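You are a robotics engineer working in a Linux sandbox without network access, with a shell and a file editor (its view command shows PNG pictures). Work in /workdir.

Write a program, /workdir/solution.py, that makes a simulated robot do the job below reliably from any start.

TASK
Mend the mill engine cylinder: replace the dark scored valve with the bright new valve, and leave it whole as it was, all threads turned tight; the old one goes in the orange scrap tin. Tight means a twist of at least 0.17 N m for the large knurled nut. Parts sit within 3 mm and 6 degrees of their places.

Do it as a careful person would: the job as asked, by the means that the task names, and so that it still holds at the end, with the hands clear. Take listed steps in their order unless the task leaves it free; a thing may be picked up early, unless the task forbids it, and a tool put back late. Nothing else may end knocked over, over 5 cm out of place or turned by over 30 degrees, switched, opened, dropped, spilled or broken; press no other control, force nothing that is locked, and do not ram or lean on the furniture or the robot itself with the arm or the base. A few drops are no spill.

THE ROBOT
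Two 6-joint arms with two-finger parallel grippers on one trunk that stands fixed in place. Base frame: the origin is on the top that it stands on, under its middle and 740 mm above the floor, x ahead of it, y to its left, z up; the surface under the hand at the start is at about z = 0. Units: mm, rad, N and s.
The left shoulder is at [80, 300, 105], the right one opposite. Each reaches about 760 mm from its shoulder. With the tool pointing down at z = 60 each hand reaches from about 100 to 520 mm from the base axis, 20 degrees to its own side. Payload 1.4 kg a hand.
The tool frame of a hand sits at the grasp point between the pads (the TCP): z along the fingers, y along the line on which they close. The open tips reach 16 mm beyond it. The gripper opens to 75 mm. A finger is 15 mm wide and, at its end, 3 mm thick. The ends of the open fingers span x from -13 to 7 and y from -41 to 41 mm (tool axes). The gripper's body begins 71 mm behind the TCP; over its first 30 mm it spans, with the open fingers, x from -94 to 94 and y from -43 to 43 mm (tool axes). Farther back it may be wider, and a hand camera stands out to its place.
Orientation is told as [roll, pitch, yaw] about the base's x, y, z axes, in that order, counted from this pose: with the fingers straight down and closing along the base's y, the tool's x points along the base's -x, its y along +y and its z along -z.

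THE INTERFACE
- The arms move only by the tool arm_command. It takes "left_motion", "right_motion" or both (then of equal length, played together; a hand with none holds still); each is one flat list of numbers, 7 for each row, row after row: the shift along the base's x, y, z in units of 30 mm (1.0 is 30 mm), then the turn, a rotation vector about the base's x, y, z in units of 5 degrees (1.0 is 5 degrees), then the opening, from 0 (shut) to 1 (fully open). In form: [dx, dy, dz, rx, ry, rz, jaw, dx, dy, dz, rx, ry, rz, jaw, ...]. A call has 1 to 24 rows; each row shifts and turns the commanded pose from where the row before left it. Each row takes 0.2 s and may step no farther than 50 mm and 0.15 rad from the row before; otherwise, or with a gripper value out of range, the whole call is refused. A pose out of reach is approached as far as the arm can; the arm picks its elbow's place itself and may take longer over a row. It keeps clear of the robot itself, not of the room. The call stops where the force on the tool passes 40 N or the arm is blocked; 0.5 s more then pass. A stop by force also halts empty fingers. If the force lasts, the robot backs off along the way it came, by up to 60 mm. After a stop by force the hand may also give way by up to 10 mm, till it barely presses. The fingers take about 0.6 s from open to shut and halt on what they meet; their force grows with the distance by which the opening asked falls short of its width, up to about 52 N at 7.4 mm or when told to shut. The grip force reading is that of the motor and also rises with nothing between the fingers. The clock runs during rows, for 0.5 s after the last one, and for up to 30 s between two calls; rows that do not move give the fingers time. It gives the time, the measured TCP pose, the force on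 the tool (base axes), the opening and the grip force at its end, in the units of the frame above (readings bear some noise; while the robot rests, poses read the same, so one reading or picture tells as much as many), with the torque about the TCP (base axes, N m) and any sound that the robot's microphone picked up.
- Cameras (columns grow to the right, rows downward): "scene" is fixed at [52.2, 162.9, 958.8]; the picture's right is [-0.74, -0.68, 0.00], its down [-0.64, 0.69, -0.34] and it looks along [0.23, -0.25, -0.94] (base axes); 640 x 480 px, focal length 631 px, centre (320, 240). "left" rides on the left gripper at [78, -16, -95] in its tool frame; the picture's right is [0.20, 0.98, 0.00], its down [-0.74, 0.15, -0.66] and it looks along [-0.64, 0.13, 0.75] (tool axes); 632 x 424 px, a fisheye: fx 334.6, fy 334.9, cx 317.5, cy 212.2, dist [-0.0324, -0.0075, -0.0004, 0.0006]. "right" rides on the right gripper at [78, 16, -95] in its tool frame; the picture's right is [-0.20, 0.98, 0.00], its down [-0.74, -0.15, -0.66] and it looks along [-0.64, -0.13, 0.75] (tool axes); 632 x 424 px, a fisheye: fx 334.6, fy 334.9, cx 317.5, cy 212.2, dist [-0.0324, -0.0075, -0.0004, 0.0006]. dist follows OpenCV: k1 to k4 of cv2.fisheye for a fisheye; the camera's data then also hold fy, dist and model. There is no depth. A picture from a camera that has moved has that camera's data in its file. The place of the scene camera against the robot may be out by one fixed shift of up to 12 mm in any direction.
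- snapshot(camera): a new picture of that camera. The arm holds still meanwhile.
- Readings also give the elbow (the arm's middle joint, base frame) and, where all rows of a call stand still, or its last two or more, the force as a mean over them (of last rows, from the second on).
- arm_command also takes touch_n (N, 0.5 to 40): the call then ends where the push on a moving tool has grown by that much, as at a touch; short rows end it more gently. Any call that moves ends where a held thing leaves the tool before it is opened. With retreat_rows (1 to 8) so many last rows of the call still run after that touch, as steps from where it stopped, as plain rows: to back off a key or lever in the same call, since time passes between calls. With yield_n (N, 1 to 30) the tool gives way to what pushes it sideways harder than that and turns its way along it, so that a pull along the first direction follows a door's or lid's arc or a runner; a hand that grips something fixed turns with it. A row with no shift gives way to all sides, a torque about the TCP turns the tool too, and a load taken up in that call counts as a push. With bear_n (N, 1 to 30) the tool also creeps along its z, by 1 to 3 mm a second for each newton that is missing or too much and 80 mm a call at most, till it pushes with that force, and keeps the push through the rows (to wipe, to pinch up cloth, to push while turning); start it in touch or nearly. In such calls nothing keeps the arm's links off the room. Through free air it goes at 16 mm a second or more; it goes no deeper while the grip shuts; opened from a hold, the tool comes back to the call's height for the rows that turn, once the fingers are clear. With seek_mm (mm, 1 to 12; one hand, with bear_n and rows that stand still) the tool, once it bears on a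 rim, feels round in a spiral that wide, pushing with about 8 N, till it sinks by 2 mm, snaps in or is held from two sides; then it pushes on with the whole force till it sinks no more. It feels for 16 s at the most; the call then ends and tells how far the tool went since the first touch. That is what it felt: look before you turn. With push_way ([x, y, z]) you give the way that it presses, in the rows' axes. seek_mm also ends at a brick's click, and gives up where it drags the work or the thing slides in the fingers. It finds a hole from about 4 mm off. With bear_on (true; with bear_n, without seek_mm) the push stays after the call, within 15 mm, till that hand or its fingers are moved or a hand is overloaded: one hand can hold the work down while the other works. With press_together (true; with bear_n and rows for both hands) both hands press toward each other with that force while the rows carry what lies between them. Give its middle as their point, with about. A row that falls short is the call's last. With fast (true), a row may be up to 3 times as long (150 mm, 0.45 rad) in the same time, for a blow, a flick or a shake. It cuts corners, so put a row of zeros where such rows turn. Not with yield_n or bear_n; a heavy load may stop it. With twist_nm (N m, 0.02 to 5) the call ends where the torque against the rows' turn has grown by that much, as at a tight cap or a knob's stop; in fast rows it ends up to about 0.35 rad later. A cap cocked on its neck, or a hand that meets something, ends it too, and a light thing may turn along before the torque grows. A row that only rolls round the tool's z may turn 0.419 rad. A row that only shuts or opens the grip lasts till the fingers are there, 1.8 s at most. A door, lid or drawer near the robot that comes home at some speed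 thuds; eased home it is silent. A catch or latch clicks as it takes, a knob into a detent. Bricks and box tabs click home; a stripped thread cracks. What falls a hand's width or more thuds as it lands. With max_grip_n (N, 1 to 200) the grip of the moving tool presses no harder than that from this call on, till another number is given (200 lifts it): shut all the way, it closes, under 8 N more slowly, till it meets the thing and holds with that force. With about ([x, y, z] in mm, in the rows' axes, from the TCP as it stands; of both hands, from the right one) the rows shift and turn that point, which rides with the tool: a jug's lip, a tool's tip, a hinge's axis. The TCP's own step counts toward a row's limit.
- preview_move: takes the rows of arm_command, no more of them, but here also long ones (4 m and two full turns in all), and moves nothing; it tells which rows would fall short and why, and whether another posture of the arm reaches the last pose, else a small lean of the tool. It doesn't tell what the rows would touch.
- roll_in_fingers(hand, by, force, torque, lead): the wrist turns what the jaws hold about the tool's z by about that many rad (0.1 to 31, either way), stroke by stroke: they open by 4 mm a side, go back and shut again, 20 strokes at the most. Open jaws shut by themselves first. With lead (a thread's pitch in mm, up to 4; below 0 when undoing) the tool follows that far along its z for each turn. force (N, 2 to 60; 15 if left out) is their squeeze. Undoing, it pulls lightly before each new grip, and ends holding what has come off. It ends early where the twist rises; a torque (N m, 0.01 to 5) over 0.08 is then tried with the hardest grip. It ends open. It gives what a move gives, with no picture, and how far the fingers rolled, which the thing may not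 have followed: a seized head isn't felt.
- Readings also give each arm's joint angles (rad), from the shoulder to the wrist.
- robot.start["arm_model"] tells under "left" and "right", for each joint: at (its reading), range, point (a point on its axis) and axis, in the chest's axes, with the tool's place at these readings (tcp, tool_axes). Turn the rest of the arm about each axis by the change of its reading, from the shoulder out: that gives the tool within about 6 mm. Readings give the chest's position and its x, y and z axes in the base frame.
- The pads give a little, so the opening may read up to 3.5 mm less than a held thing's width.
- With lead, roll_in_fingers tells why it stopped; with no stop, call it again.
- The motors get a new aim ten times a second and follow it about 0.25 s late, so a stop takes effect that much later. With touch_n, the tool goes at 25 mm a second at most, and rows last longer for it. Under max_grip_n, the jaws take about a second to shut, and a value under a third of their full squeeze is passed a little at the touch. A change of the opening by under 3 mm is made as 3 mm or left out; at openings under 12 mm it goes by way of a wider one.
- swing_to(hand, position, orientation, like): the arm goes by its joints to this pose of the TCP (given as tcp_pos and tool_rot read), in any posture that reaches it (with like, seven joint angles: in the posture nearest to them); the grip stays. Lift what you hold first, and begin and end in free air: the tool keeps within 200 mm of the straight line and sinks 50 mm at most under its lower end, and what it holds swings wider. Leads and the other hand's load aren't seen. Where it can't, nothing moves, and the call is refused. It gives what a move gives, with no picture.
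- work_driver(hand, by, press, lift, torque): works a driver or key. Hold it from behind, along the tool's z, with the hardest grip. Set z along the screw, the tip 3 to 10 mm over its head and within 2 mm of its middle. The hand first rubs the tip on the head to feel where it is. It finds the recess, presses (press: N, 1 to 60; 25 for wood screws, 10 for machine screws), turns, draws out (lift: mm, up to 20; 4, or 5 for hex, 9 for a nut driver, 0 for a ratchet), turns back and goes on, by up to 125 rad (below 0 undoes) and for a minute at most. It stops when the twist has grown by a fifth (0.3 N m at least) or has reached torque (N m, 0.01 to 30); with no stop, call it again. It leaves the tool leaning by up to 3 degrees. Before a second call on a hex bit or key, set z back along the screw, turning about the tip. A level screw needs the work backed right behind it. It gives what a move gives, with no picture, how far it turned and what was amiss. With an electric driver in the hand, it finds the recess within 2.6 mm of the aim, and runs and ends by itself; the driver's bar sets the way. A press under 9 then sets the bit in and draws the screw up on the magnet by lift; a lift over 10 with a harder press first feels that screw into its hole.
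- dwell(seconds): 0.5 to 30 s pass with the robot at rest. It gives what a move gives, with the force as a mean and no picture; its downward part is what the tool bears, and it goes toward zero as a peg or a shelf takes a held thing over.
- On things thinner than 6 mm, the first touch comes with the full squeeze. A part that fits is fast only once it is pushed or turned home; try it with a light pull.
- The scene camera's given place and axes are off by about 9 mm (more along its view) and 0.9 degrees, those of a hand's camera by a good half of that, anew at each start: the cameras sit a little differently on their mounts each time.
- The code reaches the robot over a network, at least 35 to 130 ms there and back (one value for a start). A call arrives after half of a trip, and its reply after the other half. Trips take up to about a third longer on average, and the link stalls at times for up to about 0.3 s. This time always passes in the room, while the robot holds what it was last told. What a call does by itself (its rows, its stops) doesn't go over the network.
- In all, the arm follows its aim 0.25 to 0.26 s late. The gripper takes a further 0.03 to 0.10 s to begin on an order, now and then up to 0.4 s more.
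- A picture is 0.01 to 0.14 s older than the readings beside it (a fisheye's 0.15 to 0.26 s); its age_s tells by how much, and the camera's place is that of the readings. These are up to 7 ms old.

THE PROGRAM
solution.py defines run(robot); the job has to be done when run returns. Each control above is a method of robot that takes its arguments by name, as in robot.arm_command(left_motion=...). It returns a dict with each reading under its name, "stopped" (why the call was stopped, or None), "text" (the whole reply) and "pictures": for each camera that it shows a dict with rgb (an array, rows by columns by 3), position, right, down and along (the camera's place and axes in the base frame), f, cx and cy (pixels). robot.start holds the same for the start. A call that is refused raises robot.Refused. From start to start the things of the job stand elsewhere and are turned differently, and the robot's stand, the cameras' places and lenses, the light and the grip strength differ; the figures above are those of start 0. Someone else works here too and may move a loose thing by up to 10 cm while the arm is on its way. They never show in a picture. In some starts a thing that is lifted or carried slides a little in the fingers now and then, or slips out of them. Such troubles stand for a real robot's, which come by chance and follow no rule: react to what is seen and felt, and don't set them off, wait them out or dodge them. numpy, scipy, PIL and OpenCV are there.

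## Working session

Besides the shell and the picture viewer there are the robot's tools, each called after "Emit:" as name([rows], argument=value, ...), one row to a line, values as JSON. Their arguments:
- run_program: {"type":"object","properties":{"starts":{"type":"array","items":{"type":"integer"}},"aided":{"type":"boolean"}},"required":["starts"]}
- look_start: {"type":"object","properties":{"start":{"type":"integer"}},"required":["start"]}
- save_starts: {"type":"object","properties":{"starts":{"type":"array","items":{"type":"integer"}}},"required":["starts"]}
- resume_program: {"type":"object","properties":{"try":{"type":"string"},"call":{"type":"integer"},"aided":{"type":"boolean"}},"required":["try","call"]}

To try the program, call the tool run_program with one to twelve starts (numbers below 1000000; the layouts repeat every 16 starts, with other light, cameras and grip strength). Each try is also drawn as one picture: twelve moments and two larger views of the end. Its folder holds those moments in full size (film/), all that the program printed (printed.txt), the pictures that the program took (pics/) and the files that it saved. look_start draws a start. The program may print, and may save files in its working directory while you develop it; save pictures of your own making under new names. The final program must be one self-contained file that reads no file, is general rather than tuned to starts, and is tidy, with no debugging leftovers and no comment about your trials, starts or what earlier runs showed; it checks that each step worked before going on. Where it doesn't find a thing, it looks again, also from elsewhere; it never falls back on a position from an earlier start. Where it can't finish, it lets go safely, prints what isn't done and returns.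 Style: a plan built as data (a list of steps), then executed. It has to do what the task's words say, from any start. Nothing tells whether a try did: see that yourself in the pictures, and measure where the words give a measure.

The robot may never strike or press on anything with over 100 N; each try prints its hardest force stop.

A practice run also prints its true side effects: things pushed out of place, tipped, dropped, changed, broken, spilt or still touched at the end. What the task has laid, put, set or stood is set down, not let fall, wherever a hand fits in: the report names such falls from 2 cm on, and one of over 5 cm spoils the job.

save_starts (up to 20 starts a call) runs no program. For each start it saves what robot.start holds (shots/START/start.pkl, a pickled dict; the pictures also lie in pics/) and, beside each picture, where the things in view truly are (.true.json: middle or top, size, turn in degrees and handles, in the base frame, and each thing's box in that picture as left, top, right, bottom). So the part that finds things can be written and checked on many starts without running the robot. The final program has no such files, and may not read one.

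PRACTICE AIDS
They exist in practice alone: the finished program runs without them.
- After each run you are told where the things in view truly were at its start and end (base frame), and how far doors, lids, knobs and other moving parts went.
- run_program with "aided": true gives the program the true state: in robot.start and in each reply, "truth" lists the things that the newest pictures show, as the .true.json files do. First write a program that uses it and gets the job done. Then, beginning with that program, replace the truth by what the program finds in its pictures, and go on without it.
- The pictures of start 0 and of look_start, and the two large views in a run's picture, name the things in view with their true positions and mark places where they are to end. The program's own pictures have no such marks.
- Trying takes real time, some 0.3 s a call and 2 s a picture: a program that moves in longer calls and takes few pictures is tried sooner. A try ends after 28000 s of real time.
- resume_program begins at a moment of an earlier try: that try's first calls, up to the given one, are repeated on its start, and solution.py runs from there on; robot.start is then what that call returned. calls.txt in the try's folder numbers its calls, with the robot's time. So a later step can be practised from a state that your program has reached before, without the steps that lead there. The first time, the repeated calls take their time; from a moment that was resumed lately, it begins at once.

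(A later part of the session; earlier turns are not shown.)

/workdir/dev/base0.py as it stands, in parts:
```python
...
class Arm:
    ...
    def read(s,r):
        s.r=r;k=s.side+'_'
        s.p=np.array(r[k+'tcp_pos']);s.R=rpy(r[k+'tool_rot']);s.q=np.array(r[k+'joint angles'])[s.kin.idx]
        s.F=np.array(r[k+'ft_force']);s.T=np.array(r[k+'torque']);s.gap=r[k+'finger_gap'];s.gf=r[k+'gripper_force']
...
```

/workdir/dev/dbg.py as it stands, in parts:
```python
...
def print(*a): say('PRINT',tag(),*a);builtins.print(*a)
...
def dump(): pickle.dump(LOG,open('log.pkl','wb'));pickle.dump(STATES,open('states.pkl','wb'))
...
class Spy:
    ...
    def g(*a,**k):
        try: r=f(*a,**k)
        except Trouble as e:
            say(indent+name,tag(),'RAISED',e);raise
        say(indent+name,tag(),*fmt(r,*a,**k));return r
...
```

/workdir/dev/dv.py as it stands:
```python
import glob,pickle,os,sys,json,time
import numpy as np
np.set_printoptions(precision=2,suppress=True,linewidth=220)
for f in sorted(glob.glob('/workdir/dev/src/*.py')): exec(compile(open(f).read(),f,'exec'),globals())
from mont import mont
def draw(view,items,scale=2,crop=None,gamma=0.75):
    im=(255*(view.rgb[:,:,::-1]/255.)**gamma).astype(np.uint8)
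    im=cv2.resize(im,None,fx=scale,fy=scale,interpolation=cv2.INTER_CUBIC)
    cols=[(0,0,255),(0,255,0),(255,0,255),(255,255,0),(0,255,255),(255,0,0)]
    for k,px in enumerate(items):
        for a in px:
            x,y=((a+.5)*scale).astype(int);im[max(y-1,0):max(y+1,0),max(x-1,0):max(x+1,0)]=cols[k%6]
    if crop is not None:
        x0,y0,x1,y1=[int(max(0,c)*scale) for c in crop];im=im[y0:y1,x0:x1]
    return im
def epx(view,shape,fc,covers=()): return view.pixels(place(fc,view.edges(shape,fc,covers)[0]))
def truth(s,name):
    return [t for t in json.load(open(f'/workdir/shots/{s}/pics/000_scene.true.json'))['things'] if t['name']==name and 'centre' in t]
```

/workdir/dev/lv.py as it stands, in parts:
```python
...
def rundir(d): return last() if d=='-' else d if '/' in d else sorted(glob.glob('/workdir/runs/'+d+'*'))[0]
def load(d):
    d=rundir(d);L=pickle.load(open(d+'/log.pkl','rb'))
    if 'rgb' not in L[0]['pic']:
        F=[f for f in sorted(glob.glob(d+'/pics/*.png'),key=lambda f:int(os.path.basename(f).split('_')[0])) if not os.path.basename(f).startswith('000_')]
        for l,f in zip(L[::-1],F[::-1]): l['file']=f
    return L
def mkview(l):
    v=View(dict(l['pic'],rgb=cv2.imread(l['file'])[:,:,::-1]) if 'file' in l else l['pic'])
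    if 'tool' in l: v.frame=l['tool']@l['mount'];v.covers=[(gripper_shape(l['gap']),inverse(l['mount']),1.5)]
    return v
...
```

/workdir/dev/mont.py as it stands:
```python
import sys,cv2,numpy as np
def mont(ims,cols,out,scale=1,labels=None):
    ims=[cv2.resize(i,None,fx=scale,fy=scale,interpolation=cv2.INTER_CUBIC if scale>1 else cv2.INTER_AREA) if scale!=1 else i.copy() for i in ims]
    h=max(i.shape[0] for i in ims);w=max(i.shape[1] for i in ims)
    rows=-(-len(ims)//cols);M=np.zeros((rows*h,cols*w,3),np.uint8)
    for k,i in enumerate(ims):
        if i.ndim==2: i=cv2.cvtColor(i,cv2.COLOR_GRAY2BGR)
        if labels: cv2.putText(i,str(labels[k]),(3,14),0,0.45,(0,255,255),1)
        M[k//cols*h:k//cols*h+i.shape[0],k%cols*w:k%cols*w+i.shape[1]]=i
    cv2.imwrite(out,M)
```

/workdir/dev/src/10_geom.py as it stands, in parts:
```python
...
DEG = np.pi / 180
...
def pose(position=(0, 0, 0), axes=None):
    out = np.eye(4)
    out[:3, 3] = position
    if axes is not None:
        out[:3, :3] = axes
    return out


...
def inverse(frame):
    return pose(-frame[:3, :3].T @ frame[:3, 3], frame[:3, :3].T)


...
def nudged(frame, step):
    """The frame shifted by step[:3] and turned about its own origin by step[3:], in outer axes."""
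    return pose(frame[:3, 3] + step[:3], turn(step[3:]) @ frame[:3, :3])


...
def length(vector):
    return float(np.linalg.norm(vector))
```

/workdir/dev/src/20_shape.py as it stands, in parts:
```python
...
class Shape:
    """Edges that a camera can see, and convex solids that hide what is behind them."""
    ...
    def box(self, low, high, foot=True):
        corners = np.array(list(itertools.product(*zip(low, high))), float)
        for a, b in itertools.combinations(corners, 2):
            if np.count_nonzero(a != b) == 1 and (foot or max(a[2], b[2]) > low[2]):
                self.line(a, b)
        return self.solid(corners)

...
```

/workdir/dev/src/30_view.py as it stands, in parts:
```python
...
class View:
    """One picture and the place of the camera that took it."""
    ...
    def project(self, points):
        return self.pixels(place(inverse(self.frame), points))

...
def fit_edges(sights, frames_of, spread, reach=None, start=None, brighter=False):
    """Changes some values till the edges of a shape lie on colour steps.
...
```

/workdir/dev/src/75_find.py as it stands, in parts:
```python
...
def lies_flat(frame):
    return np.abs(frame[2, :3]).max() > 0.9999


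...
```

```bash
cd /workdir/runs; cat > /workdir/dev/lg.sh <<'EOF'
#!/bin/bash
# lg.sh RUN from to [all]
d=$(ls -d /workdir/runs/$1* | head -1)
sed -n "/^=== $2 /,/^--- ${3:-$2} /p" $d/log.txt | { [ -n "$4" ] && cat || grep -v "      look\|line_up"; } | sed 's/TRUE new.*chest.*plate.*/TRUE../' | awk '/      tw/{printf "%s ",$2; next} {print}' | cut -c1-200
EOF
/workdir/dev/lg.sh 012_start21 3 3 all | tail -32;  /workdir/dev/lg.sh 012_start21 7 7 all
```

```text
      look #197 t=230 l 0.60 at [ 29.   -0.  132.6] moved [ 0.5 -0.4 -0.4]
    line_up #197 t=230 miss [-0.   0.   0.4  0.2  0.2  0. ]
    close_on #198 t=232 l p[ 29.1  -0.2 132.6] z[ 0.2 -0.2] yaw-66 F[ 1. -0.  2.] Tz0.04 gap23.4/56 TRUE nut[-119,-1,19]/-62/0 nut[29,0,121]/8/0
    stroke #199 t=235 True l p[ 27.7  -0.3 132.7] z[-0.3 -0.6] yaw151 F[ 2. -3.  1.] Tz-0.05 gap23.4/56 TRUE nut[-119,-1,19]/-62/0 nut[29,0,122]/-134/0
      look #202 t=238 l 0.51 at [ 28.2   1.9 133.7] moved [-1.9  0.8  0.1]
    line_up #206 t=242 miss [-0.3 -1.1 -1.8 -0.   0.3 -0.2]
    close_on #207 t=243 l p[ 28.4  -0.4 135.1] z[-0.1 -0.2] yaw-67 F[ 1. -2.  1.] Tz-0.01 gap23.4/56 TRUE nut[-119,-1,19]/-62/0 nut[29,0,122]/-134/0
    stroke #208 t=245 True l p[ 28.1   0.5 135. ] z[ 0.2 -0.3] yaw152 F[ 1. -3.  2.] Tz-0.05 gap23.4/56 TRUE nut[-119,-1,19]/-62/0 nut[29,0,123]/84/0
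      look #211 t=249 l 0.60 at [ 29.    1.4 135.4] moved [-0.3  0.2 -0.1]
    line_up #212 t=250 miss [ 0.5 -0.1  0.1  0.  -0.1 -0. ]
    close_on #213 t=251 l p[ 28.   -0.2 133.9] z[-0.2 -0.1] yaw-66 F[ 2. -0. -1.] Tz0.00 gap23.4/56 TRUE nut[-119,-1,19]/-62/0 nut[29,0,123]/84/0
    stroke #214 t=254 True l p[ 28.5   0.6 134.2] z[-0.3 -0.6] yaw151 F[ 1. -2.  1.] Tz-0.09 gap23.4/56 TRUE nut[-119,-1,19]/-62/0 nut[29,0,123]/-59/0
      look #217 t=258 l 0.35 at [ 30.3   1.3 136.2] moved [0.5 0.8 0.4]
    line_up #220 t=260 miss [ 0.1 -0.2  0.3  0.2  0.  -0.1]
    close_on #221 t=261 l p[ 28.2   0.6 134.8] z[-0.2  0.1] yaw-66 F[-0.  0.  1.] Tz-0.03 gap23.4/55 TRUE nut[-119,-1,19]/-62/0 nut[29,0,123]/-59/0
    stroke #222 t=264 True l p[ 26.9   1.3 134.8] z[-0.2 -0.4] yaw151 F[ 0. -2.  1.] Tz-0.08 gap23.4/56 TRUE nut[-119,-1,19]/-62/0 nut[29,0,124]/160/0
    rises_when_pulled #224 t=266 False l p[ 26.5   1.4 134.7] z[-0.3 -0.4] yaw151 F[0. 0. 1.] Tz-0.03 gap23.4/57 TRUE nut[-119,-1,19]/-62/0 nut[29,0,124]/160/0
      look #227 t=269 l 0.58 at [ 29.5   1.  134.9] moved [-0.8 -0.4 -0.6]
    line_up #231 t=272 miss [-1.  -0.6 -0.2 -0.1  0.2 -0.1]
    close_on #232 t=274 l p[ 28.   -0.1 135.5] z[-0.4  0. ] yaw-66 F[1. 1. 1.] Tz-0.06 gap23.7/56 TRUE nut[-119,-1,19]/-62/0 nut[29,0,124]/160/0
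    stroke #233 t=276 True l p[ 27.6   2.  136.1] z[ 0.1 -0.1] yaw152 F[ 0. -2.  1.] Tz-0.01 gap23.7/56 TRUE nut[-119,-1,19]/-62/0 nut[29,0,125]/18/0
    rises_when_pulled #234 t=277 True l p[ 27.1   0.4 139.9] z[-0.1 -0.4] yaw152 F[-1.  0. -1.] Tz-0.01 gap23.7/57 TRUE nut[-119,-1,19]/-62/0 nut[28,-1,128]/18/0
      look #236 t=278 l 0.66 at [ 30.1  -3.1 156.1] moved [ 1.6 -1.7  1.4] held 0.83 [-0.7  0.2 13. ] [-0.3  0. ]
   !#238 stopped in row 4 (left hand): the held thing left the tool; the commanded pose is now the measured one ['heard: thud', 'stopped in row 4 (left hand): the held thing left the tool; the command
  put_down #238 t=286 RAISED the front nut slipped out of the fingers
PRINT #238 t=286 take_off: the front nut slipped out of the fingers
    let_go #239 t=287 l p[-118.    59.   109.5] z[0.5 0.3] yaw47 F[-0.  0.  0.] Tz0.00 gap18.0/0
      look #242 t=291 l 0.87 at [-115.9   61.2   79. ] moved [3.2 0.3 1.1]
      look #244 t=295 l 0.67 at [-114.1   56.4   82.5] moved [-2.3  0.7 -0.8]
    work_out_pose #244 t=295 2 [-111.4   55.8   18.2]/-0.0/0.1 0.76
  inspect #244 t=295 front nut [-117.9   60.    18.5] left [-111.4   55.8   18.5]/60.0/0.0 TRUE nut[-119,-1,19]/-62/0 nut[-111,55,19]/-75/0
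--- 3 True #244 t=295 cyl [293.6  69.5] -91.3 off [  4  23 -30   9  -7  -5   0   0   0   0   0   0] TRUE..
=== 7 put_back new valve #341 t=402 real 577
      look #344 t=408 l 0.81 at [192.  -85.7  74.9] moved [-1.4  2.7 -1.6]
      look #346 t=412 l 0.59 at [198.7 -95.4  72. ] moved [ 1.1 -1.9  0.7]
    work_out_pose #346 t=412 2 [193.8 -93.1  10.8]/20.5/90.4 0.56
  inspect #346 t=412 new valve [192.5 -90.    8.5] left [193.8 -93.1  11. ]/20.5/90.0 TRUE new[193,-93,11]/-160/90
      look #349 t=424 l 0.62 at [195.4 -97.   67.5] moved [-0.6  0.8 -3.6]
    watch #349 t=424 new valve [194.3 -93.1  10.8]/19.8/90.8 TRUE new[193,-93,11]/-160/90
   !#350 None ['left hand out of reach, approached as far as the arm can: row 2 (row 2: the arm would meet the other arm; short by 7.0 mm and 0.0 rad)', 'the left forearm leant on something, up to 4 N
      look #351 t=425 l 0.62 at [196.2 -97.   64.7] moved [-0.6  1.5 -0.4]
    watch #351 t=425 new valve [194.4 -93.1  11.2]/20.1/90.9 TRUE new[193,-93,11]/-160/90
   !#352 None ['left hand out of reach, approached as far as the arm can: row 1 (row 1: the arm would meet the other arm; short by 11.0 mm and 0.017 rad)']
   !#353 None ['left hand out of reach, approached as far as the arm can: row 1 (row 1: the arm would meet the other arm; short by 21.0 mm and 0.035 rad)']
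   !#354 None ['left hand out of reach, approached as far as the arm can: row 1 (row 1: the arm would meet the other arm; short by 20.0 mm and 0.035 rad)']
   !#355 None ['left hand out of reach, approached as far as the arm can: row 1 (row 1: the arm would meet the other arm; short by 20.0 mm and 0.035 rad)']
   !#356 None ['left hand out of reach, approached as far as the arm can: row 1 (row 1: the arm would meet the other arm; short by 20.0 mm and 0.035 rad)']
      look #357 t=429 l 0.63 at [196.1 -97.1  64.6] moved [-0.  -0.1  0.1]
    watch #357 t=429 new valve [194.3 -93.1  11.2]/19.8/90.8 TRUE new[193,-93,11]/-160/90
   !#358 None ['left hand out of reach, approached as far as the arm can: row 1 (row 1: the arm would meet the other arm; short by 11.0 mm and 0.017 rad)']
   !#359 None ['left hand out of reach, approached as far as the arm can: row 1 (row 1: the arm would meet the other arm; short by 19.0 mm and 0.052 rad)']
   !#360 None ['left hand out of reach, approached as far as the arm can: row 1 (row 1: the arm would meet the other arm; short by 19.0 mm and 0.052 rad)']
   !#361 None ['left hand out of reach, approached as far as the arm can: row 1 (row 1: the arm would meet the other arm; short by 19.0 mm and 0.052 rad)']
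   !#362 None ['left hand out of reach, approached as far as the arm can: row 1 (row 1: the arm would meet the other arm; short by 19.0 mm and 0.052 rad)']
      look #363 t=433 l 0.63 at [196.1 -97.2  64.4] moved [0.2 0.  0. ]
    watch #363 t=433 new valve [194.4 -93.2  11.7]/20.4/90.6 TRUE new[193,-93,11]/-160/90
   !#364 None ['left hand out of reach, approached as far as the arm can: row 1 (row 1: the arm would meet the other arm; short by 11.0 mm and 0.017 rad)']
   !#365 None ['left hand out of reach, approached as far as the arm can: row 1 (row 1: the arm would meet the other arm; short by 19.0 mm and 0.035 rad)']
   !#366 None ['left hand out of reach, approached as far as the arm can: row 1 (row 1: the arm would meet the other arm; short by 20.0 mm and 0.035 rad)']
   !#367 None ['left hand out of reach, approached as far as the arm can: row 1 (row 1: the arm would meet the other arm; short by 20.0 mm and 0.035 rad)']
   !#368 None ['left hand out of reach, approached as far as the arm can: row 1 (row 1: the arm would meet the other arm; short by 20.0 mm and 0.035 rad)']
      look #369 t=437 l 0.63 at [196.  -97.3  64.3] moved [-0.  -0.   0.8]
    watch #369 t=437 new valve [194.3 -93.   11.2]/19.7/90.8 TRUE new[193,-93,11]/-160/90
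   !#370 None ['left hand out of reach, approached as far as the arm can: row 1 (row 1: the arm would meet the other arm; short by 11.0 mm and 0.017 rad)']
   !#371 None ['left hand out of reach, approached as far as the arm can: row 1 (row 1: the arm would meet the other arm; short by 18.0 mm and 0.052 rad)']
   !#372 None ['left hand out of reach, approached as far as the arm can: row 1 (row 1: the arm would meet the other arm; short by 20.0 mm and 0.052 rad)']
   !#373 None ['left hand out of reach, approached as far as the arm can: row 1 (row 1: the arm would meet the other arm; short by 19.0 mm and 0.052 rad)']
   !#374 None ['left hand out of reach, approached as far as the arm can: row 1 (row 1: the arm would meet the other arm; short by 19.0 mm and 0.052 rad)']
      look #375 t=441 l 0.64 at [195.9 -97.4  64.2] moved [-0.  -0.1  0.1]
    watch #375 t=441 new valve [194.3 -93.2  11.3]/19.8/90.7 TRUE new[193,-93,11]/-160/90
   !#376 None ['left hand out of reach, approached as far as the arm can: row 1 (row 1: the arm would meet the other arm; short by 11.0 mm and 0.017 rad)']
   !#377 None ['left hand out of reach, approached as far as the arm can: row 1 (row 1: the arm would meet the other arm; short by 20.0 mm and 0.052 rad)']
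   !#378 None ['left hand out of reach, approached as far as the arm can: row 1 (row 1: the arm would meet the other arm; short by 20.0 mm and 0.052 rad)']
   !#379 None ['left hand out of reach, approached as far as the arm can: row 1 (row 1: the arm would meet the other arm; short by 20.0 mm and 0.052 rad)']
   !#380 None ['left hand out of reach, approached as far as the arm can: row 1 (row 1: the arm would meet the other arm; short by 20.0 mm and 0.052 rad)']
    line_up #380 t=446 miss [  1.3  -3.2 -24.5  -0.1   1.4  -1. ]
   !#381 None ['left hand out of reach, approached as far as the arm can: row 1 (row 1: the arm would meet the other arm; short by 11.0 mm and 0.017 rad)']
      look #382 t=446 l 0.65 at [195.8 -97.6  64. ] moved [-0.  -0.1  0.3]
    watch #382 t=446 new valve [194.3 -93.1  10.7]/19.1/90.9 TRUE new[193,-93,11]/-160/90
   !#383 None ['left hand out of reach, approached as far as the arm can: row 1 (row 1: the arm would meet the other arm; short by 11.0 mm and 0.017 rad)']
   !#384 None ['left hand out of reach, approached as far as the arm can: row 1 (row 1: the arm would meet the other arm; short by 20.0 mm and 0.052 rad)']
   !#385 None ['left hand out of reach, approached as far as the arm can: row 1 (row 1: the arm would meet the other arm; short by 19.0 mm and 0.052 rad)']
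   !#386 None ['left hand out of reach, approached as far as the arm can: row 1 (row 1: the arm would meet the other arm; short by 19.0 mm and 0.052 rad)']
   !#387 None ['left hand out of reach, approached as far as the arm can: row 1 (row 1: the arm would meet the other arm; short by 18.0 mm and 0.052 rad)']
      look #388 t=450 l 0.65 at [195.9 -97.6  63.7] moved [-0.1  0.2 -0.5]
    watch #388 t=450 new valve [194.4 -93.1  11.3]/19.6/90.8 TRUE new[193,-93,11]/-160/90
   !#389 None ['left hand out of reach, approached as far as the arm can: row 1 (row 1: the arm would meet the other arm; short by 12.0 mm and 0.017 rad)']
   !#390 None ['left hand out of reach, approached as far as the arm can: row 1 (row 1: the arm would meet the other arm; short by 19.0 mm and 0.052 rad)']
   !#391 None ['left hand out of reach, approached as far as the arm can: row 1 (row 1: the arm would meet the other arm; short by 19.0 mm and 0.052 rad)']
   !#392 None ['left hand out of reach, approached as far as the arm can: row 1 (row 1: the arm would meet the other arm; short by 19.0 mm and 0.052 rad)']
   !#393 None ['left hand out of reach, approached as far as the arm can: row 1 (row 1: the arm would meet the other arm; short by 19.0 mm and 0.052 rad)']
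      look #394 t=455 l 0.64 at [195.8 -97.7  63.7] moved [0.1 0.  0.3]
    watch #394 t=455 new valve [194.4 -93.1  11.5]/19.9/90.7 TRUE new[193,-93,11]/-160/90
   !#395 None ['left hand out of reach, approached as far as the arm can: row 1 (row 1: the arm would meet the other arm; short by 11.0 mm and 0.017 rad)']
   !#396 None ['left hand out of reach, approached as far as the arm can: row 1 (row 1: the arm would meet the other arm; short by 19.0 mm and 0.052 rad)']
   !#397 None ['left hand out of reach, approached as far as the arm can: row 1 (row 1: the arm would meet the other arm; short by 20.0 mm and 0.052 rad)']
   !#398 None ['left hand out of reach, approached as far as the arm can: row 1 (row 1: the arm would meet the other arm; short by 20.0 mm and 0.052 rad)']
   !#399 None ['left hand out of reach, approached as far as the arm can: row 1 (row 1: the arm would meet the other arm; short by 20.0 mm and 0.052 rad)']
      look #400 t=459 l 0.63 at [195.7 -97.8  63.8] moved [-0.1 -0.1  0.7]
    watch #400 t=459 new valve [194.4 -93.1  10.9]/19.8/90.7 TRUE new[193,-93,11]/-160/90
   !#401 None ['left hand out of reach, approached as far as the arm can: row 1 (row 1: the arm would meet the other arm; short by 11.0 mm and 0.017 rad)']
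   !#402 None ['left hand out of reach, approached as far as the arm can: row 1 (row 1: the arm would meet the other arm; short by 21.0 mm and 0.052 rad)']
   !#403 None ['left hand out of reach, approached as far as the arm can: row 1 (row 1: the arm would meet the other arm; short by 20.0 mm and 0.052 rad)']
   !#404 None ['left hand out of reach, approached as far as the arm can: row 1 (row 1: the arm would meet the other arm; short by 20.0 mm and 0.052 rad)']
   !#405 None ['left hand out of reach, approached as far as the arm can: row 1 (row 1: the arm would meet the other arm; short by 20.0 mm and 0.052 rad)']
      look #406 t=463 l 0.63 at [195.7 -97.9  63.6] moved [ 0.1  0.  -0.2]
    watch #406 t=463 new valve [194.5 -93.   10.6]/19.8/90.9 TRUE new[193,-93,11]/-160/90
   !#407 None ['left hand out of reach, approached as far as the arm can: row 1 (row 1: the arm would meet the other arm; short by 11.0 mm and 0.017 rad)']
   !#408 None ['left hand out of reach, approached as far as the arm can: row 1 (row 1: the arm would meet the other arm; short by 20.0 mm and 0.052 rad)']
   !#409 None ['left hand out of reach, approached as far as the arm can: row 1 (row 1: the arm would meet the other arm; short by 19.0 mm and 0.052 rad)']
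   !#410 None ['left hand out of reach, approached as far as the arm can: row 1 (row 1: the arm would meet the other arm; short by 20.0 mm and 0.052 rad)']
   !#411 None ['left hand out of reach, approached as far as the arm can: row 1 (row 1: the arm would meet the other arm; short by 20.0 mm and 0.052 rad)']
    line_up #411 t=467 miss [  1.5  -2.7 -43.3  -0.1   1.3  -0.9]
   !#412 None ['the left forearm leant on something, up to 4 N']
    close_on #412 t=468 RAISED the fingers did not close on the new valve
  grasp #412 t=468 RAISED the fingers did not close on the new valve
  relay #412 t=468 RAISED the fingers did not close on the new valve
  insert #412 t=468 RAISED the fingers did not close on the new valve
PRINT #412 t=468 put_back: the fingers did not close on the new valve
    let_go #413 t=470 l p[195.5 -97.6  63.6] z[-12.   34.5] yaw-69 F[-0.  0.  0.] Tz0.04 gap18.0/0
      look #416 t=474 l 0.73 at [193.7 -96.6  68.2] moved [ 0.3 -2.3  1.9]
      look #418 t=478 l 0.59 at [198.6 -97.8  63.9] moved [ 0.1  0.3 -0.2]
    work_out_pose #418 t=478 2 [194.1 -93.1  10.6]/19.8/90.4 0.56
  inspect #418 t=478 new valve [194.5 -93.    8.5] left [194.1 -93.1  11. ]/19.8/90.0 TRUE new[193,-93,11]/-160/90
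   !#420 None ['left hand out of reach, approached as far as the arm can: row 21 (row 21: the arm would meet the other arm; short by 5.0 mm and 0.122 rad)']
  grasp #420 t=490 RAISED the left hand was stopped on its way
  relay #420 t=490 RAISED the left hand was stopped on its way
  insert #420 t=490 RAISED the left hand was stopped on its way
PRINT #420 t=490 put_back: the left hand was stopped on its way
    let_go #421 t=491 l p[179.3 -96.2  55.7] z[-13.7  28.7] yaw-52 F[0. 3. 0.] Tz-0.01 gap59.7/0
   !#423 None ['left hand out of reach, approached as far as the arm can: row 1 (row 1: the arm would meet the other arm; short by 2.0 mm and 0.122 rad)']
  grasp #423 t=495 RAISED the left hand was stopped on its way
  relay #423 t=495 RAISED the left hand was stopped on its way
  insert #423 t=495 RAISED the left hand was stopped on its way
PRINT #423 t=495 put_back: the left hand was stopped on its way
    let_go #424 t=496 l p[179.4 -96.4  55.7] z[-13.6  28.8] yaw-52 F[1. 0. 0.] Tz0.03 gap59.7/0
   !#426 None ['left hand out of reach, approached as far as the arm can: row 1 (row 1: the arm would meet the other arm; short by 4.0 mm and 0.122 rad)']
  grasp #426 t=500 RAISED the left hand was stopped on its way
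  relay #426 t=500 RAISED the left hand was stopped on its way
  insert #426 t=500 RAISED the left hand was stopped on its way
PRINT #426 t=500 put_back: the left hand was stopped on its way
    let_go #427 t=501 l p[179.5 -96.6  55.7] z[-13.6  28.8] yaw-52 F[ 0.  0. -0.] Tz-0.01 gap59.7/0
   !#429 None ['left hand out of reach, approached as far as the arm can: row 1 (row 1: the arm would meet the other arm; short by 3.0 mm and 0.122 rad)']
  grasp #429 t=504 RAISED the left hand was stopped on its way
  relay #429 t=504 RAISED the left hand was stopped on its way
  insert #429 t=504 RAISED the left hand was stopped on its way
PRINT #429 t=504 put_back: the left hand was stopped on its way
    let_go #430 t=506 l p[179.6 -96.8  55.6] z[-13.6  28.8] yaw-52 F[ 0.  0. -0.] Tz0.02 gap59.7/0
   !#432 None ['left hand out of reach, approached as far as the arm can: row 1 (row 1: the arm would meet the other arm; short by 3.0 mm and 0.122 rad)']
  grasp #432 t=509 RAISED the left hand was stopped on its way
  relay #432 t=509 RAISED the left hand was stopped on its way
  insert #432 t=509 RAISED the left hand was stopped on its way
PRINT #432 t=509 put_back: the left hand was stopped on its way
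--- 7 False #432 t=509 cyl [293.4  70.5] -91.1 off [  3  21 -26   7  -6  -7   0   0   0   0   0   0] TRUE..
```

```bash
cd /workdir/runs/012_start21; ls film; grep -n "leant" log.txt | cut -c1-330; cd /workdir/dev; python - <<'EOF'
from mont import mont
import cv2,glob
F=sorted(glob.glob('/workdir/runs/012_start21/film/*'))
mont([cv2.imread(f) for f in F[-4:-2]]+[cv2.imread('/workdir/shots/15/pics/000_scene.png'),cv2.imread('/workdir/shots/0/pics/000_scene.png')],2,'/tmp/a.png',1,[f[-20:] for f in F[-4:-2]]+['15','0'])
EOF
```

```text
00_0s.png
01_21s.png
02_50s.png
03_73s.png
04_96s.png
05_119s.png
06_169s.png
07_212s.png
08_265s.png
09_336s.png
10_464s.png
11_517s.png
189:   !#350 None ['left hand out of reach, approached as far as the arm can: row 2 (row 2: the arm would meet the other arm; short by 7.0 mm and 0.0 rad)', 'the left forearm leant on something, up to 4 N']
263:   !#412 None ['the left forearm leant on something, up to 4 N']
```

View /tmp/a.png

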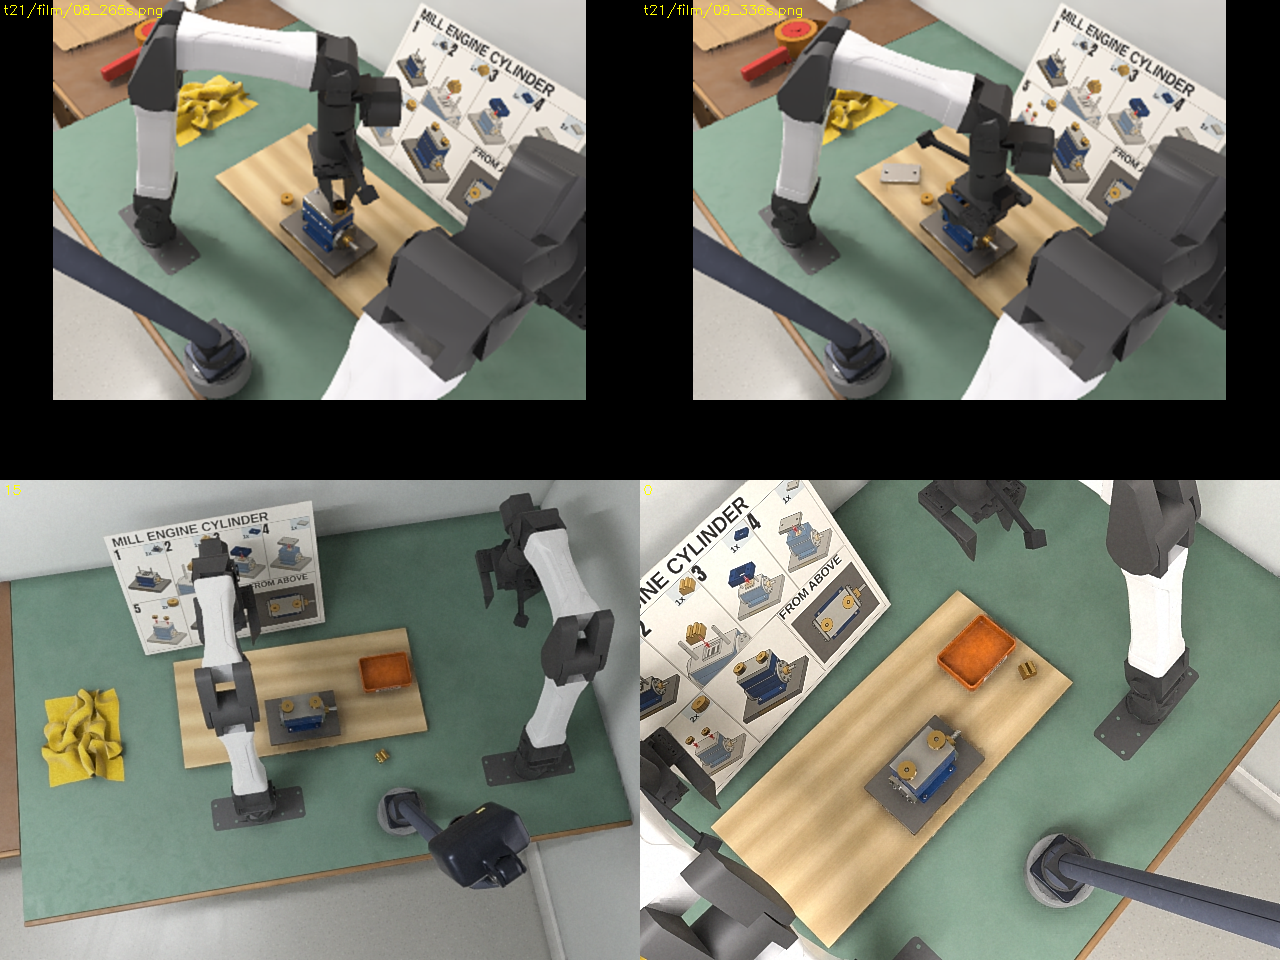

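```bash
cd /workdir/dev; cat > d3.py <<'EOF'
from dv import *
ims=[cv2.imread('/workdir/runs/012_start21/film/10_464s.png')]
for s in (15,0,21):
    st=pickle.load(open(f'/workdir/shots/{s}/start.pkl','rb'));v=View(st['pictures']['scene']);print(s,v.frame[:3,3])
    z=np.arange(0,800,25.)
    ims.append(draw(v,[v.project(np.c_[0*z,0*z,z]),v.project(np.c_[0*z,0*z,z][::4])],1))
mont(ims,2,'/tmp/a.png',1,['464','15','0','21'])
EOF
python d3.py
```

```text
15 [-171.3  212.9 1432.4]
0 [ 52.2 162.9 958.8]
21 [-118.4 -381.   835.3]
```

View /tmp/a.png

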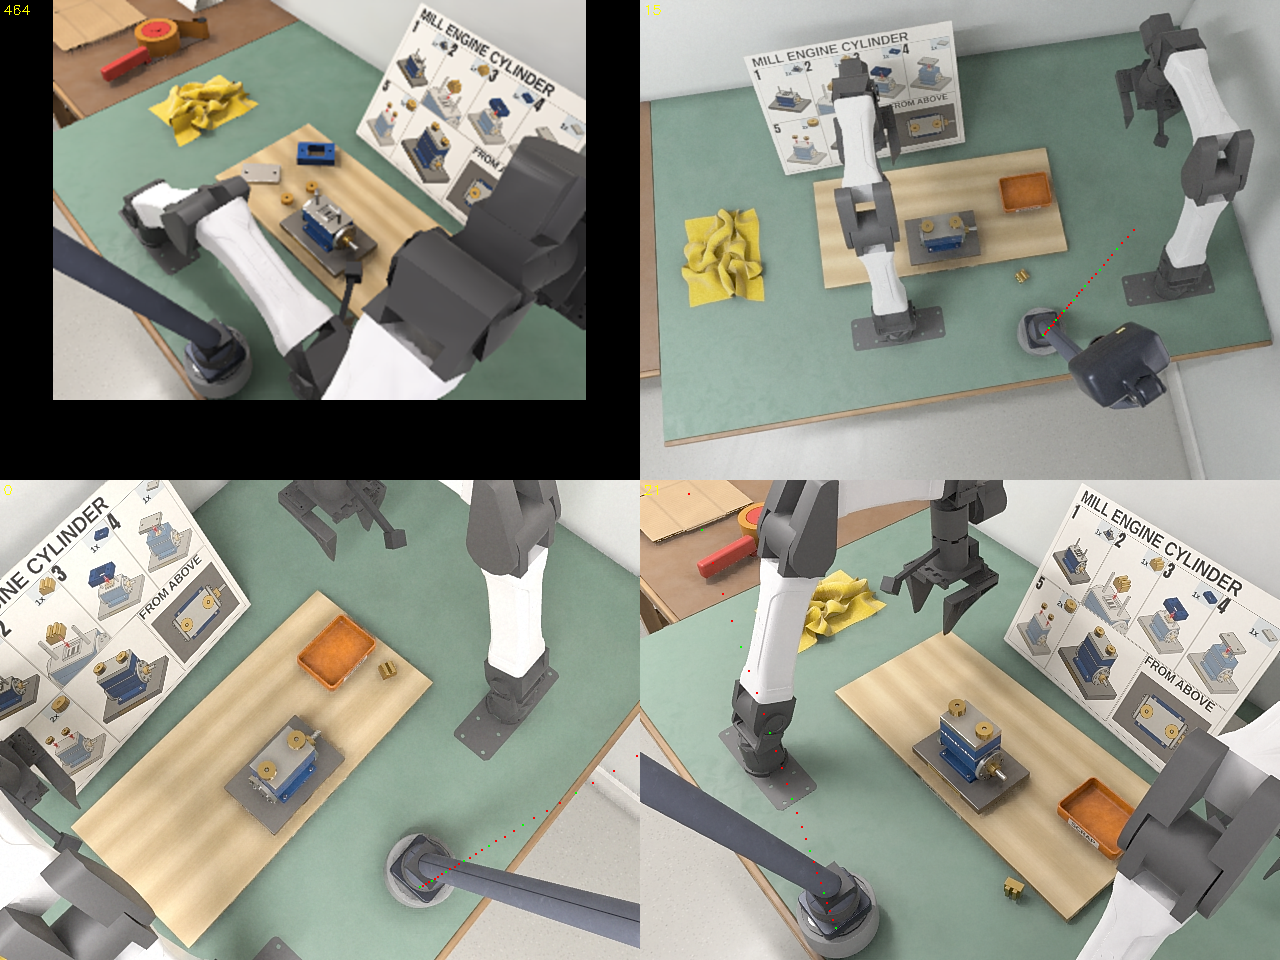

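```bash
cd /workdir/runs; for s in 25 17; do echo "#### $s"; grep -h "RAISED\|   !\|pull_tight\|      tw\|work_out\|touch_down" 012_start$s/log.txt | awk '/      tw/{printf "%s ",$2; next} {print}' | sed 's/; the commanded.*//; s/ l p\[.*F\[/ F[/; s/gap[0-9./]* //' | cut -c1-260; done; for s in 18 21 25 17; do grep -h "      look" 012_start$s/log.txt | awk '{a=$5+0; n++; s+=a; if(a<0.42) low++; if(a==0) z++} END{print n, s/n, low, z}'; done
```

```text
#### 25
    touch_down #127 t=156 -1.3 F[-0. -1.  6.] Tz0.02 [-119.4    0.9   17.2]/76.0/0.1 TRUE nut[-119,1,19]/-67/0 nut[29,0,118]/0/0
    touch_down #225 t=286 0.3 F[ 2. -1.  4.] Tz0.02 [-119.5   60.8   18.8]/45.7/0.2 TRUE nut[-119,1,19]/-67/0 nut[-120,61,19]/129/0
    touch_down #248 t=314 -1.0 F[ 1. -1.  4.] Tz0.00 [-209.7    2.1   16.4]/46.0/0.4 TRUE plate[-207,2,17]/46/0
    touch_down #280 t=348 -2.2 F[ 3. -1.  6.] Tz-0.01 [-210.   120.6   19.9]/46.0/0.3 TRUE chest[-208,124,22]/46/0
    work_out_pose #288 t=360 2 [153.4  67.2  22. ]/80.5/0.3 0.87
    touch_down #314 t=390 3.1 F[ 0. -0.  1.] Tz0.00 [156.1  69.9  29.7]/38.2/10.0 TRUE old[157,70,26]/38/8
    work_out_pose #322 t=402 2 [ 94.5 -83.1  15.7]/131.1/29.1 0.67
    touch_down #358 t=444 1.1 F[-0. -1.  3.] Tz0.03 [ 1.4  0.5 91.6]/180.0/0.4 TRUE new[0,1,93]/-180/2
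    touch_down #360 t=446 1.3 F[ 0. -2.  5.] Tz0.06 [ 1.6  0.9 91.8]/180.0/0.6 TRUE new[0,1,93]/-180/2
    touch_down #412 t=493 -2.6 F[ 0. -1. -3.] Tz0.01 [  0.9  -0.4 124.4]/0.1/0.2 TRUE chest[0,0,125]/0/0
    touch_down #418 t=501 -0.4 F[-0. -2. -0.] Tz-0.01 [ 0.5  0.1 91.6]/-0.0/0.5 TRUE chest[0,0,92]/0/0
    touch_down #452 t=534 -6.7 F[-0.  0. -2.] Tz0.00 [  1.   -0.2 115.3]/-0.0/0.2 TRUE plate[0,0,115]/0/0
    touch_down #456 t=539 -0.3 F[-1.  0.  1.] Tz-0.06 [  0.9  -0.4 106.7]/-0.0/0.3 TRUE plate[0,0,107]/0/0
    touch_down #501 t=583 0.2 F[ 1. -0.  4.] Tz0.01 [-28.8  -0.7 124.7]/153.6/0.2 TRUE nut[-29,0,124]/10/0 nut[-120,61,19]/129/0
    touch_down #503 t=584 0.5 F[1. 1. 4.] Tz0.02 [-29.7  -0.3 125. ]/153.7/0.3 TRUE nut[-29,0,124]/10/0 nut[-120,61,19]/129/0
   !#592 stopped in row 10 (left hand): the torque grew by the amount asked
0.07 0.09 0.11 0.13 0.19 0.20 0.16 0.22 0.30 0.28 0.18 0.23 0.20 0.21 0.25 0.30 0.37 0.41 0.34     pull_tight #619 t=720 True F[ 0. -0.  0.] Tz-0.04 TRUE nut[-29,0,118]/-15/0 nut[-120,61,19]/129/0
    touch_down #663 t=764 -0.4 F[-0.  1.  2.] Tz0.01 [ 29.1   0.6 124.1]/116.2/0.4 TRUE nut[-29,0,118]/-15/0 nut[29,0,124]/-160/0
    touch_down #665 t=765 0.1 F[-1.  1.  3.] Tz-0.02 [ 28.8  -0.1 124.6]/116.3/0.3 TRUE nut[-29,0,118]/-15/0 nut[29,0,124]/-160/0
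   !#748 stopped in row 2 (left hand): the torque grew by the amount asked
-0.02 0.08 0.06 0.07 0.05 0.08 0.11 0.09 0.14 0.15 0.24 0.17 0.24 0.17 0.24 0.24 0.25 0.27 0.31 0.42 0.31 0.36 0.41 0.43     pull_tight #779 t=903 True F[-1.  0. -0.] Tz0.01 TRUE nut[-29,0,118]/-15/0 nut[29,0,118]/169/0
#### 17
    touch_down #116 t=151 -0.9 F[ 0. -1.  4.] Tz0.02 [-28.4 101.3  17.6]/45.8/0.4 TRUE nut[-28,101,19]/-96/0 nut[29,0,118]/0/0
    touch_down #210 t=274 -0.3 F[ 1. -0.  5.] Tz0.00 [-120.2   19.9   18.2]/76.0/0.4 TRUE nut[-28,101,19]/-96/0 nut[-120,19,20]/-56/1
    touch_down #236 t=306 -1.3 F[-1.  1. -1.] Tz0.02 [-119.6  121.2   16.6]/46.3/1.6 TRUE plate[-119,121,17]/47/0
    touch_down #278 t=353 -0.6 F[-0. -1. -0.] Tz0.01 [-208.8   30.8   21.5]/46.0/0.8 TRUE chest[-207,30,22]/46/1
    work_out_pose #286 t=365 2 [199.8  73.6  23.3]/0.3/1.5 0.84
    touch_down #311 t=394 3.7 F[ 2. -2.  2.] Tz0.02 [204.3  78.6  28.3]/34.3/0.1 TRUE old[204,77,25]/34/3
    work_out_pose #319 t=405 2 [197.5 -49.3  20.9]/54.7/3.9 0.52
    touch_down #382 t=464 0.8 F[ 0. -1.  5.] Tz0.06 [ 0.5  0.9 91.3]/0.2/0.5 TRUE new[-1,0,93]/-1/3
    touch_down #385 t=467 -1.0 F[ 1. -2.  6.] Tz0.00 [ 0.2  0.5 89.5]/0.3/0.1 TRUE new[-1,0,91]/0/3
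    touch_down #427 t=511 -2.9 F[ 0. -2. -2.] Tz0.02 [  0.8   0.6 124.1]/0.0/0.4 TRUE chest[-1,0,125]/0/1
    touch_down #434 t=520 -1.1 F[-0. -1.  1.] Tz0.00 [ 1.1  0.4 90.9]/0.0/0.3 TRUE chest[0,0,92]/0/0
    touch_down #472 t=557 -3.2 F[ 0. -1. -3.] Tz0.03 [ -0.2   1.1 118.8]/-0.2/0.3 TRUE plate[0,0,119]/-1/0
    touch_down #478 t=564 -0.6 F[-0. -0.  2.] Tz-0.03 [  0.9   0.3 106.4]/0.0/0.3 TRUE plate[0,0,107]/0/0
    touch_down #523 t=610 0.1 F[0. 0. 5.] Tz0.00 [-29.5  -0.4 124.6]/155.2/0.2 TRUE nut[-29,0,124]/13/0
    touch_down #525 t=612 0.4 F[2. 2. 5.] Tz0.02 [-28.9  -0.8 124.9]/155.2/0.2 TRUE nut[-29,0,124]/13/0
   !#597 stopped in row 10 (left hand): the torque grew by the amount asked
0.11 0.12 0.15 0.17 0.18 0.20 0.23 0.24 0.21 0.26 0.20 0.25 0.31 0.27 0.28 0.24 0.32 0.33 0.33 0.34     pull_tight #630 t=746 True F[ 0.  0. -0.] Tz0.00 TRUE nut[-29,0,118]/-15/0 nut[-120,19,19]/-56/0
    touch_down #662 t=781 -0.4 F[2. 0. 6.] Tz-0.05 [ 29.4  -0.7 124.1]/146.1/0.2 TRUE nut[-29,0,118]/-15/0 nut[29,0,124]/14/0
    touch_down #664 t=783 0.0 F[ 2. -1.  6.] Tz-0.01 [ 29.   -0.5 124.5]/146.3/0.3 TRUE nut[-29,0,118]/-15/0 nut[29,0,124]/14/0
   !#756 stopped in row 2 (left hand): the torque grew by the amount asked
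0.13 0.30 0.27 0.31 0.28 0.26 0.24 0.22 0.20 0.20 0.21 0.32 0.37 0.38 0.38     pull_tight #779 t=920 True F[0. 0. 0.] Tz0.01 TRUE nut[-29,0,118]/-15/0 nut[29,0,118]/-15/0
144 0.698264  
80 0.62625 3 
141 0.704894  
147 0.660748  
```

```bash
cd /workdir/dev; python lv.py 012_start18 303,305,310,315,327,340 2 190,60,440,290
```

```text
(no output)
```

View /tmp/a.png

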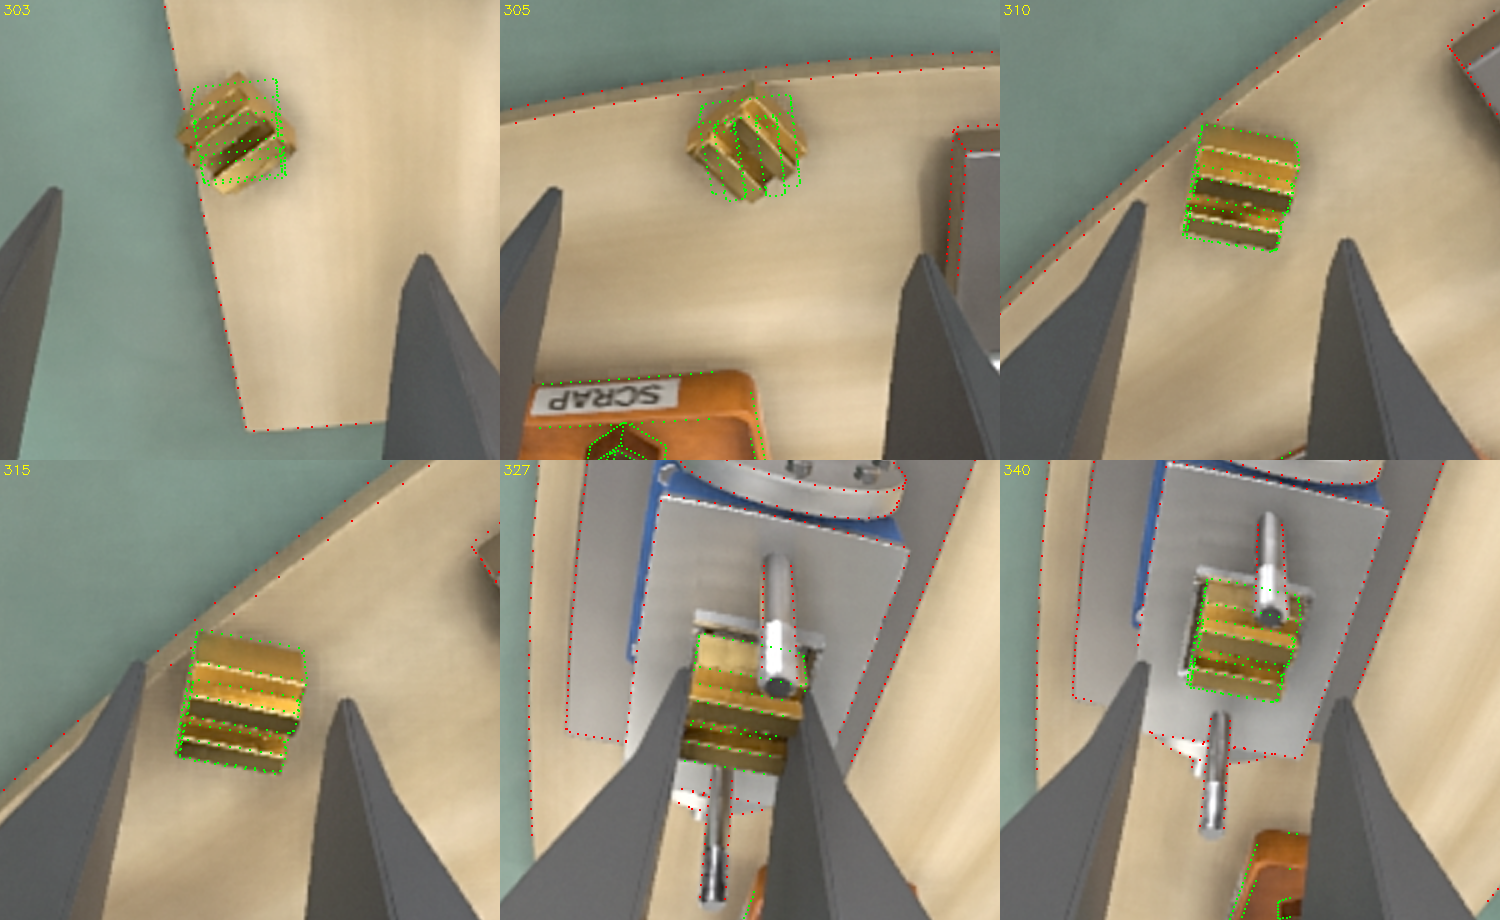

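```bash
cd /workdir/dev; cat > c11.py <<'EOF'
from lv import *
def vshape(c,ry=10.3,ri=2.8,ro=7.9,sh=3.3,top=8.5):
    s=Shape(2).box((-12+c,-11+c,-8.5+c),(12-c,11-c,sh))
    return s.box((ri,-ry,sh),(ro,ry,top)).box((-ro,-ry,sh),(-ri,ry,top))
S=[]
for r in ('012_start18','012_start25','012_start17','012_start21'):
    L=load(r);g={}
    for i,l in enumerate(L):
        if 'parts' not in l: continue
        h=l['held']
        if h and 'valve' in h:
            if h not in g:
                # grip before the first in-hand fit
                p=next(x for x in L[i-1::-1] if 'parts' in x and not x['held'])
                txt=open(rundir(r)+'/log.txt').read().split('\n')
                line=[t for t in txt if t.startswith('    close_on #') and p['n']<int(t.split('#')[1].split()[0])<l['n']][-1]
                P=np.array(line.split('p[')[1].split(']')[0].split(),float)
                T=pose(P,p['tool'][:3,:3]);G=inverse(T)@p['parts'][h][0];G[1,3]=0;g[h]=G
            S.append((r[-2:],h[:3],'held',mkview(l),inverse(l['mount'])@g[h],g[h]))
        elif not h and l['parts']['new valve'][0] is not None and not l['parts']['new valve'][1]:
            f=l['parts']['new valve'][0]
            if length(f[:3,3]-l['tool'][:3,3])<70 and abs(f[0,1])>1e-6 and lies_flat(f) and r!='012_start21': S.append((r[-2:],'new','table',mkview(l),inverse(l['tool']@l['mount'])@f,inverse(l['tool'])@f))
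pickle.dump(S,open('/tmp/vs.pkl','wb'))
for c in (0,0.2,0.35):
    sh=vshape(c);R={}
    for r,n,k,v,fc,G in S:
        M=G@inverse(fc)
        f=fit_edges([(v,functools.partial(v.edges,sh))],lambda x:[inverse(M)@nudged(G,x)],np.array([3,1,3,1*DEG,4*DEG,1*DEG]))
        R.setdefault((k,r,n),[]).append([f.agree,*f.values[:3],f.values[4]/DEG])
    print('c',c)
    for k,a in sorted(R.items()): print('  ',k,len(a),np.mean(a,0),np.std(a,0)[[3,4]])
EOF
python c11.py
```

```text
c 0
   ('held', '17', 'new') 6 [ 0.63 -1.87  0.42  1.88  2.14] [0.71 0.51]
   ('held', '17', 'old') 2 [ 0.69 -1.56  0.28  1.52  2.97] [0.02 0.24]
   ('held', '18', 'new') 6 [ 0.72 -1.58  0.25  1.79  0.68] [0.41 1.44]
   ('held', '18', 'old') 2 [ 0.73 -1.4   0.22  1.12  0.11] [0.3  1.96]
   ('held', '21', 'old') 2 [ 0.66 -1.83  0.26  1.31 -0.11] [0.01 1.83]
   ('held', '25', 'new') 5 [ 0.68  0.95 -0.01 -1.95  1.63] [0.72 1.8 ]
   ('held', '25', 'old') 2 [ 0.69 -0.69  0.02  0.39 -0.26] [0.17 1.51]
   ('table', '17', 'new') 8 [ 0.59 -0.65  0.18  1.07  0.66] [1.27 1.31]
   ('table', '18', 'new') 4 [ 0.65 -0.75  0.3   1.03  2.2 ] [0.61 0.55]
c 0.2
   ('held', '17', 'new') 6 [ 0.63 -0.72  0.18 -0.46  2.36] [1.42 1.28]
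   ('held', '17', 'old') 2 [ 0.67 -0.43  0.06  0.21  3.46] [0.05 0.24]
   ('held', '18', 'new') 6 [ 0.7  -0.49  0.12  0.42  1.03] [0.5  1.53]
   ('held', '18', 'old') 2 [ 0.67 -0.05 -0.01 -0.56  0.44] [0.53 2.1 ]
   ('held', '21', 'old') 2 [ 0.63 -0.93  0.16  0.25  0.52] [0.26 2.36]
   ('held', '25', 'new') 5 [ 0.66  2.08 -0.12 -3.36  2.23] [0.83 1.88]
   ('held', '25', 'old') 2 [ 0.67  0.23 -0.06 -0.67  0.46] [0.32 2.  ]
   ('table', '17', 'new') 8 [ 0.61  0.54 -0.11 -0.45  1.41] [0.97 2.04]
   ('table', '18', 'new') 4 [ 0.69  0.26  0.16 -0.37  2.67] [0.61 0.37]
c 0.35
   ('held', '17', 'new') 6 [ 0.62  0.44 -0.05 -0.99  2.85] [0.65 0.74]
   ('held', '17', 'old') 2 [ 0.65  0.47 -0.12 -0.83  3.83] [0.13 0.24]
   ('held', '18', 'new') 6 [ 0.68  0.53 -0.09 -0.94  1.85] [0.58 0.38]
   ('held', '18', 'old') 2 [ 0.65  0.79 -0.14 -1.47  1.02] [0.41 1.93]
   ('held', '21', 'old') 2 [ 0.6  -0.16  0.03 -0.76  0.71] [0.43 2.42]
   ('held', '25', 'new') 5 [ 0.65  3.   -0.22 -4.58  2.51] [0.36 1.48]
   ('held', '25', 'old') 2 [ 0.65  0.94 -0.2  -1.66  3.11] [0.56 0.33]
   ('table', '17', 'new') 8 [ 0.62  1.22 -0.25 -1.57  1.44] [0.96 1.55]
   ('table', '18', 'new') 4 [ 0.71  1.02  0.07 -1.43  2.87] [0.48 0.28]
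```

```bash
cd /workdir/dev; python lv.py 012_start18 315,319,327 5 255,120,355,230 x; cp /tmp/a.png /tmp/b.png; python lv.py 012_start18 315,319,327 5 255,120,355,230; python -c "
import cv2,numpy as np
cv2.imwrite('/tmp/a.png',np.vstack([cv2.imread('/tmp/b.png'),cv2.imread('/tmp/a.png')]))"
```

```text
(no output)
```

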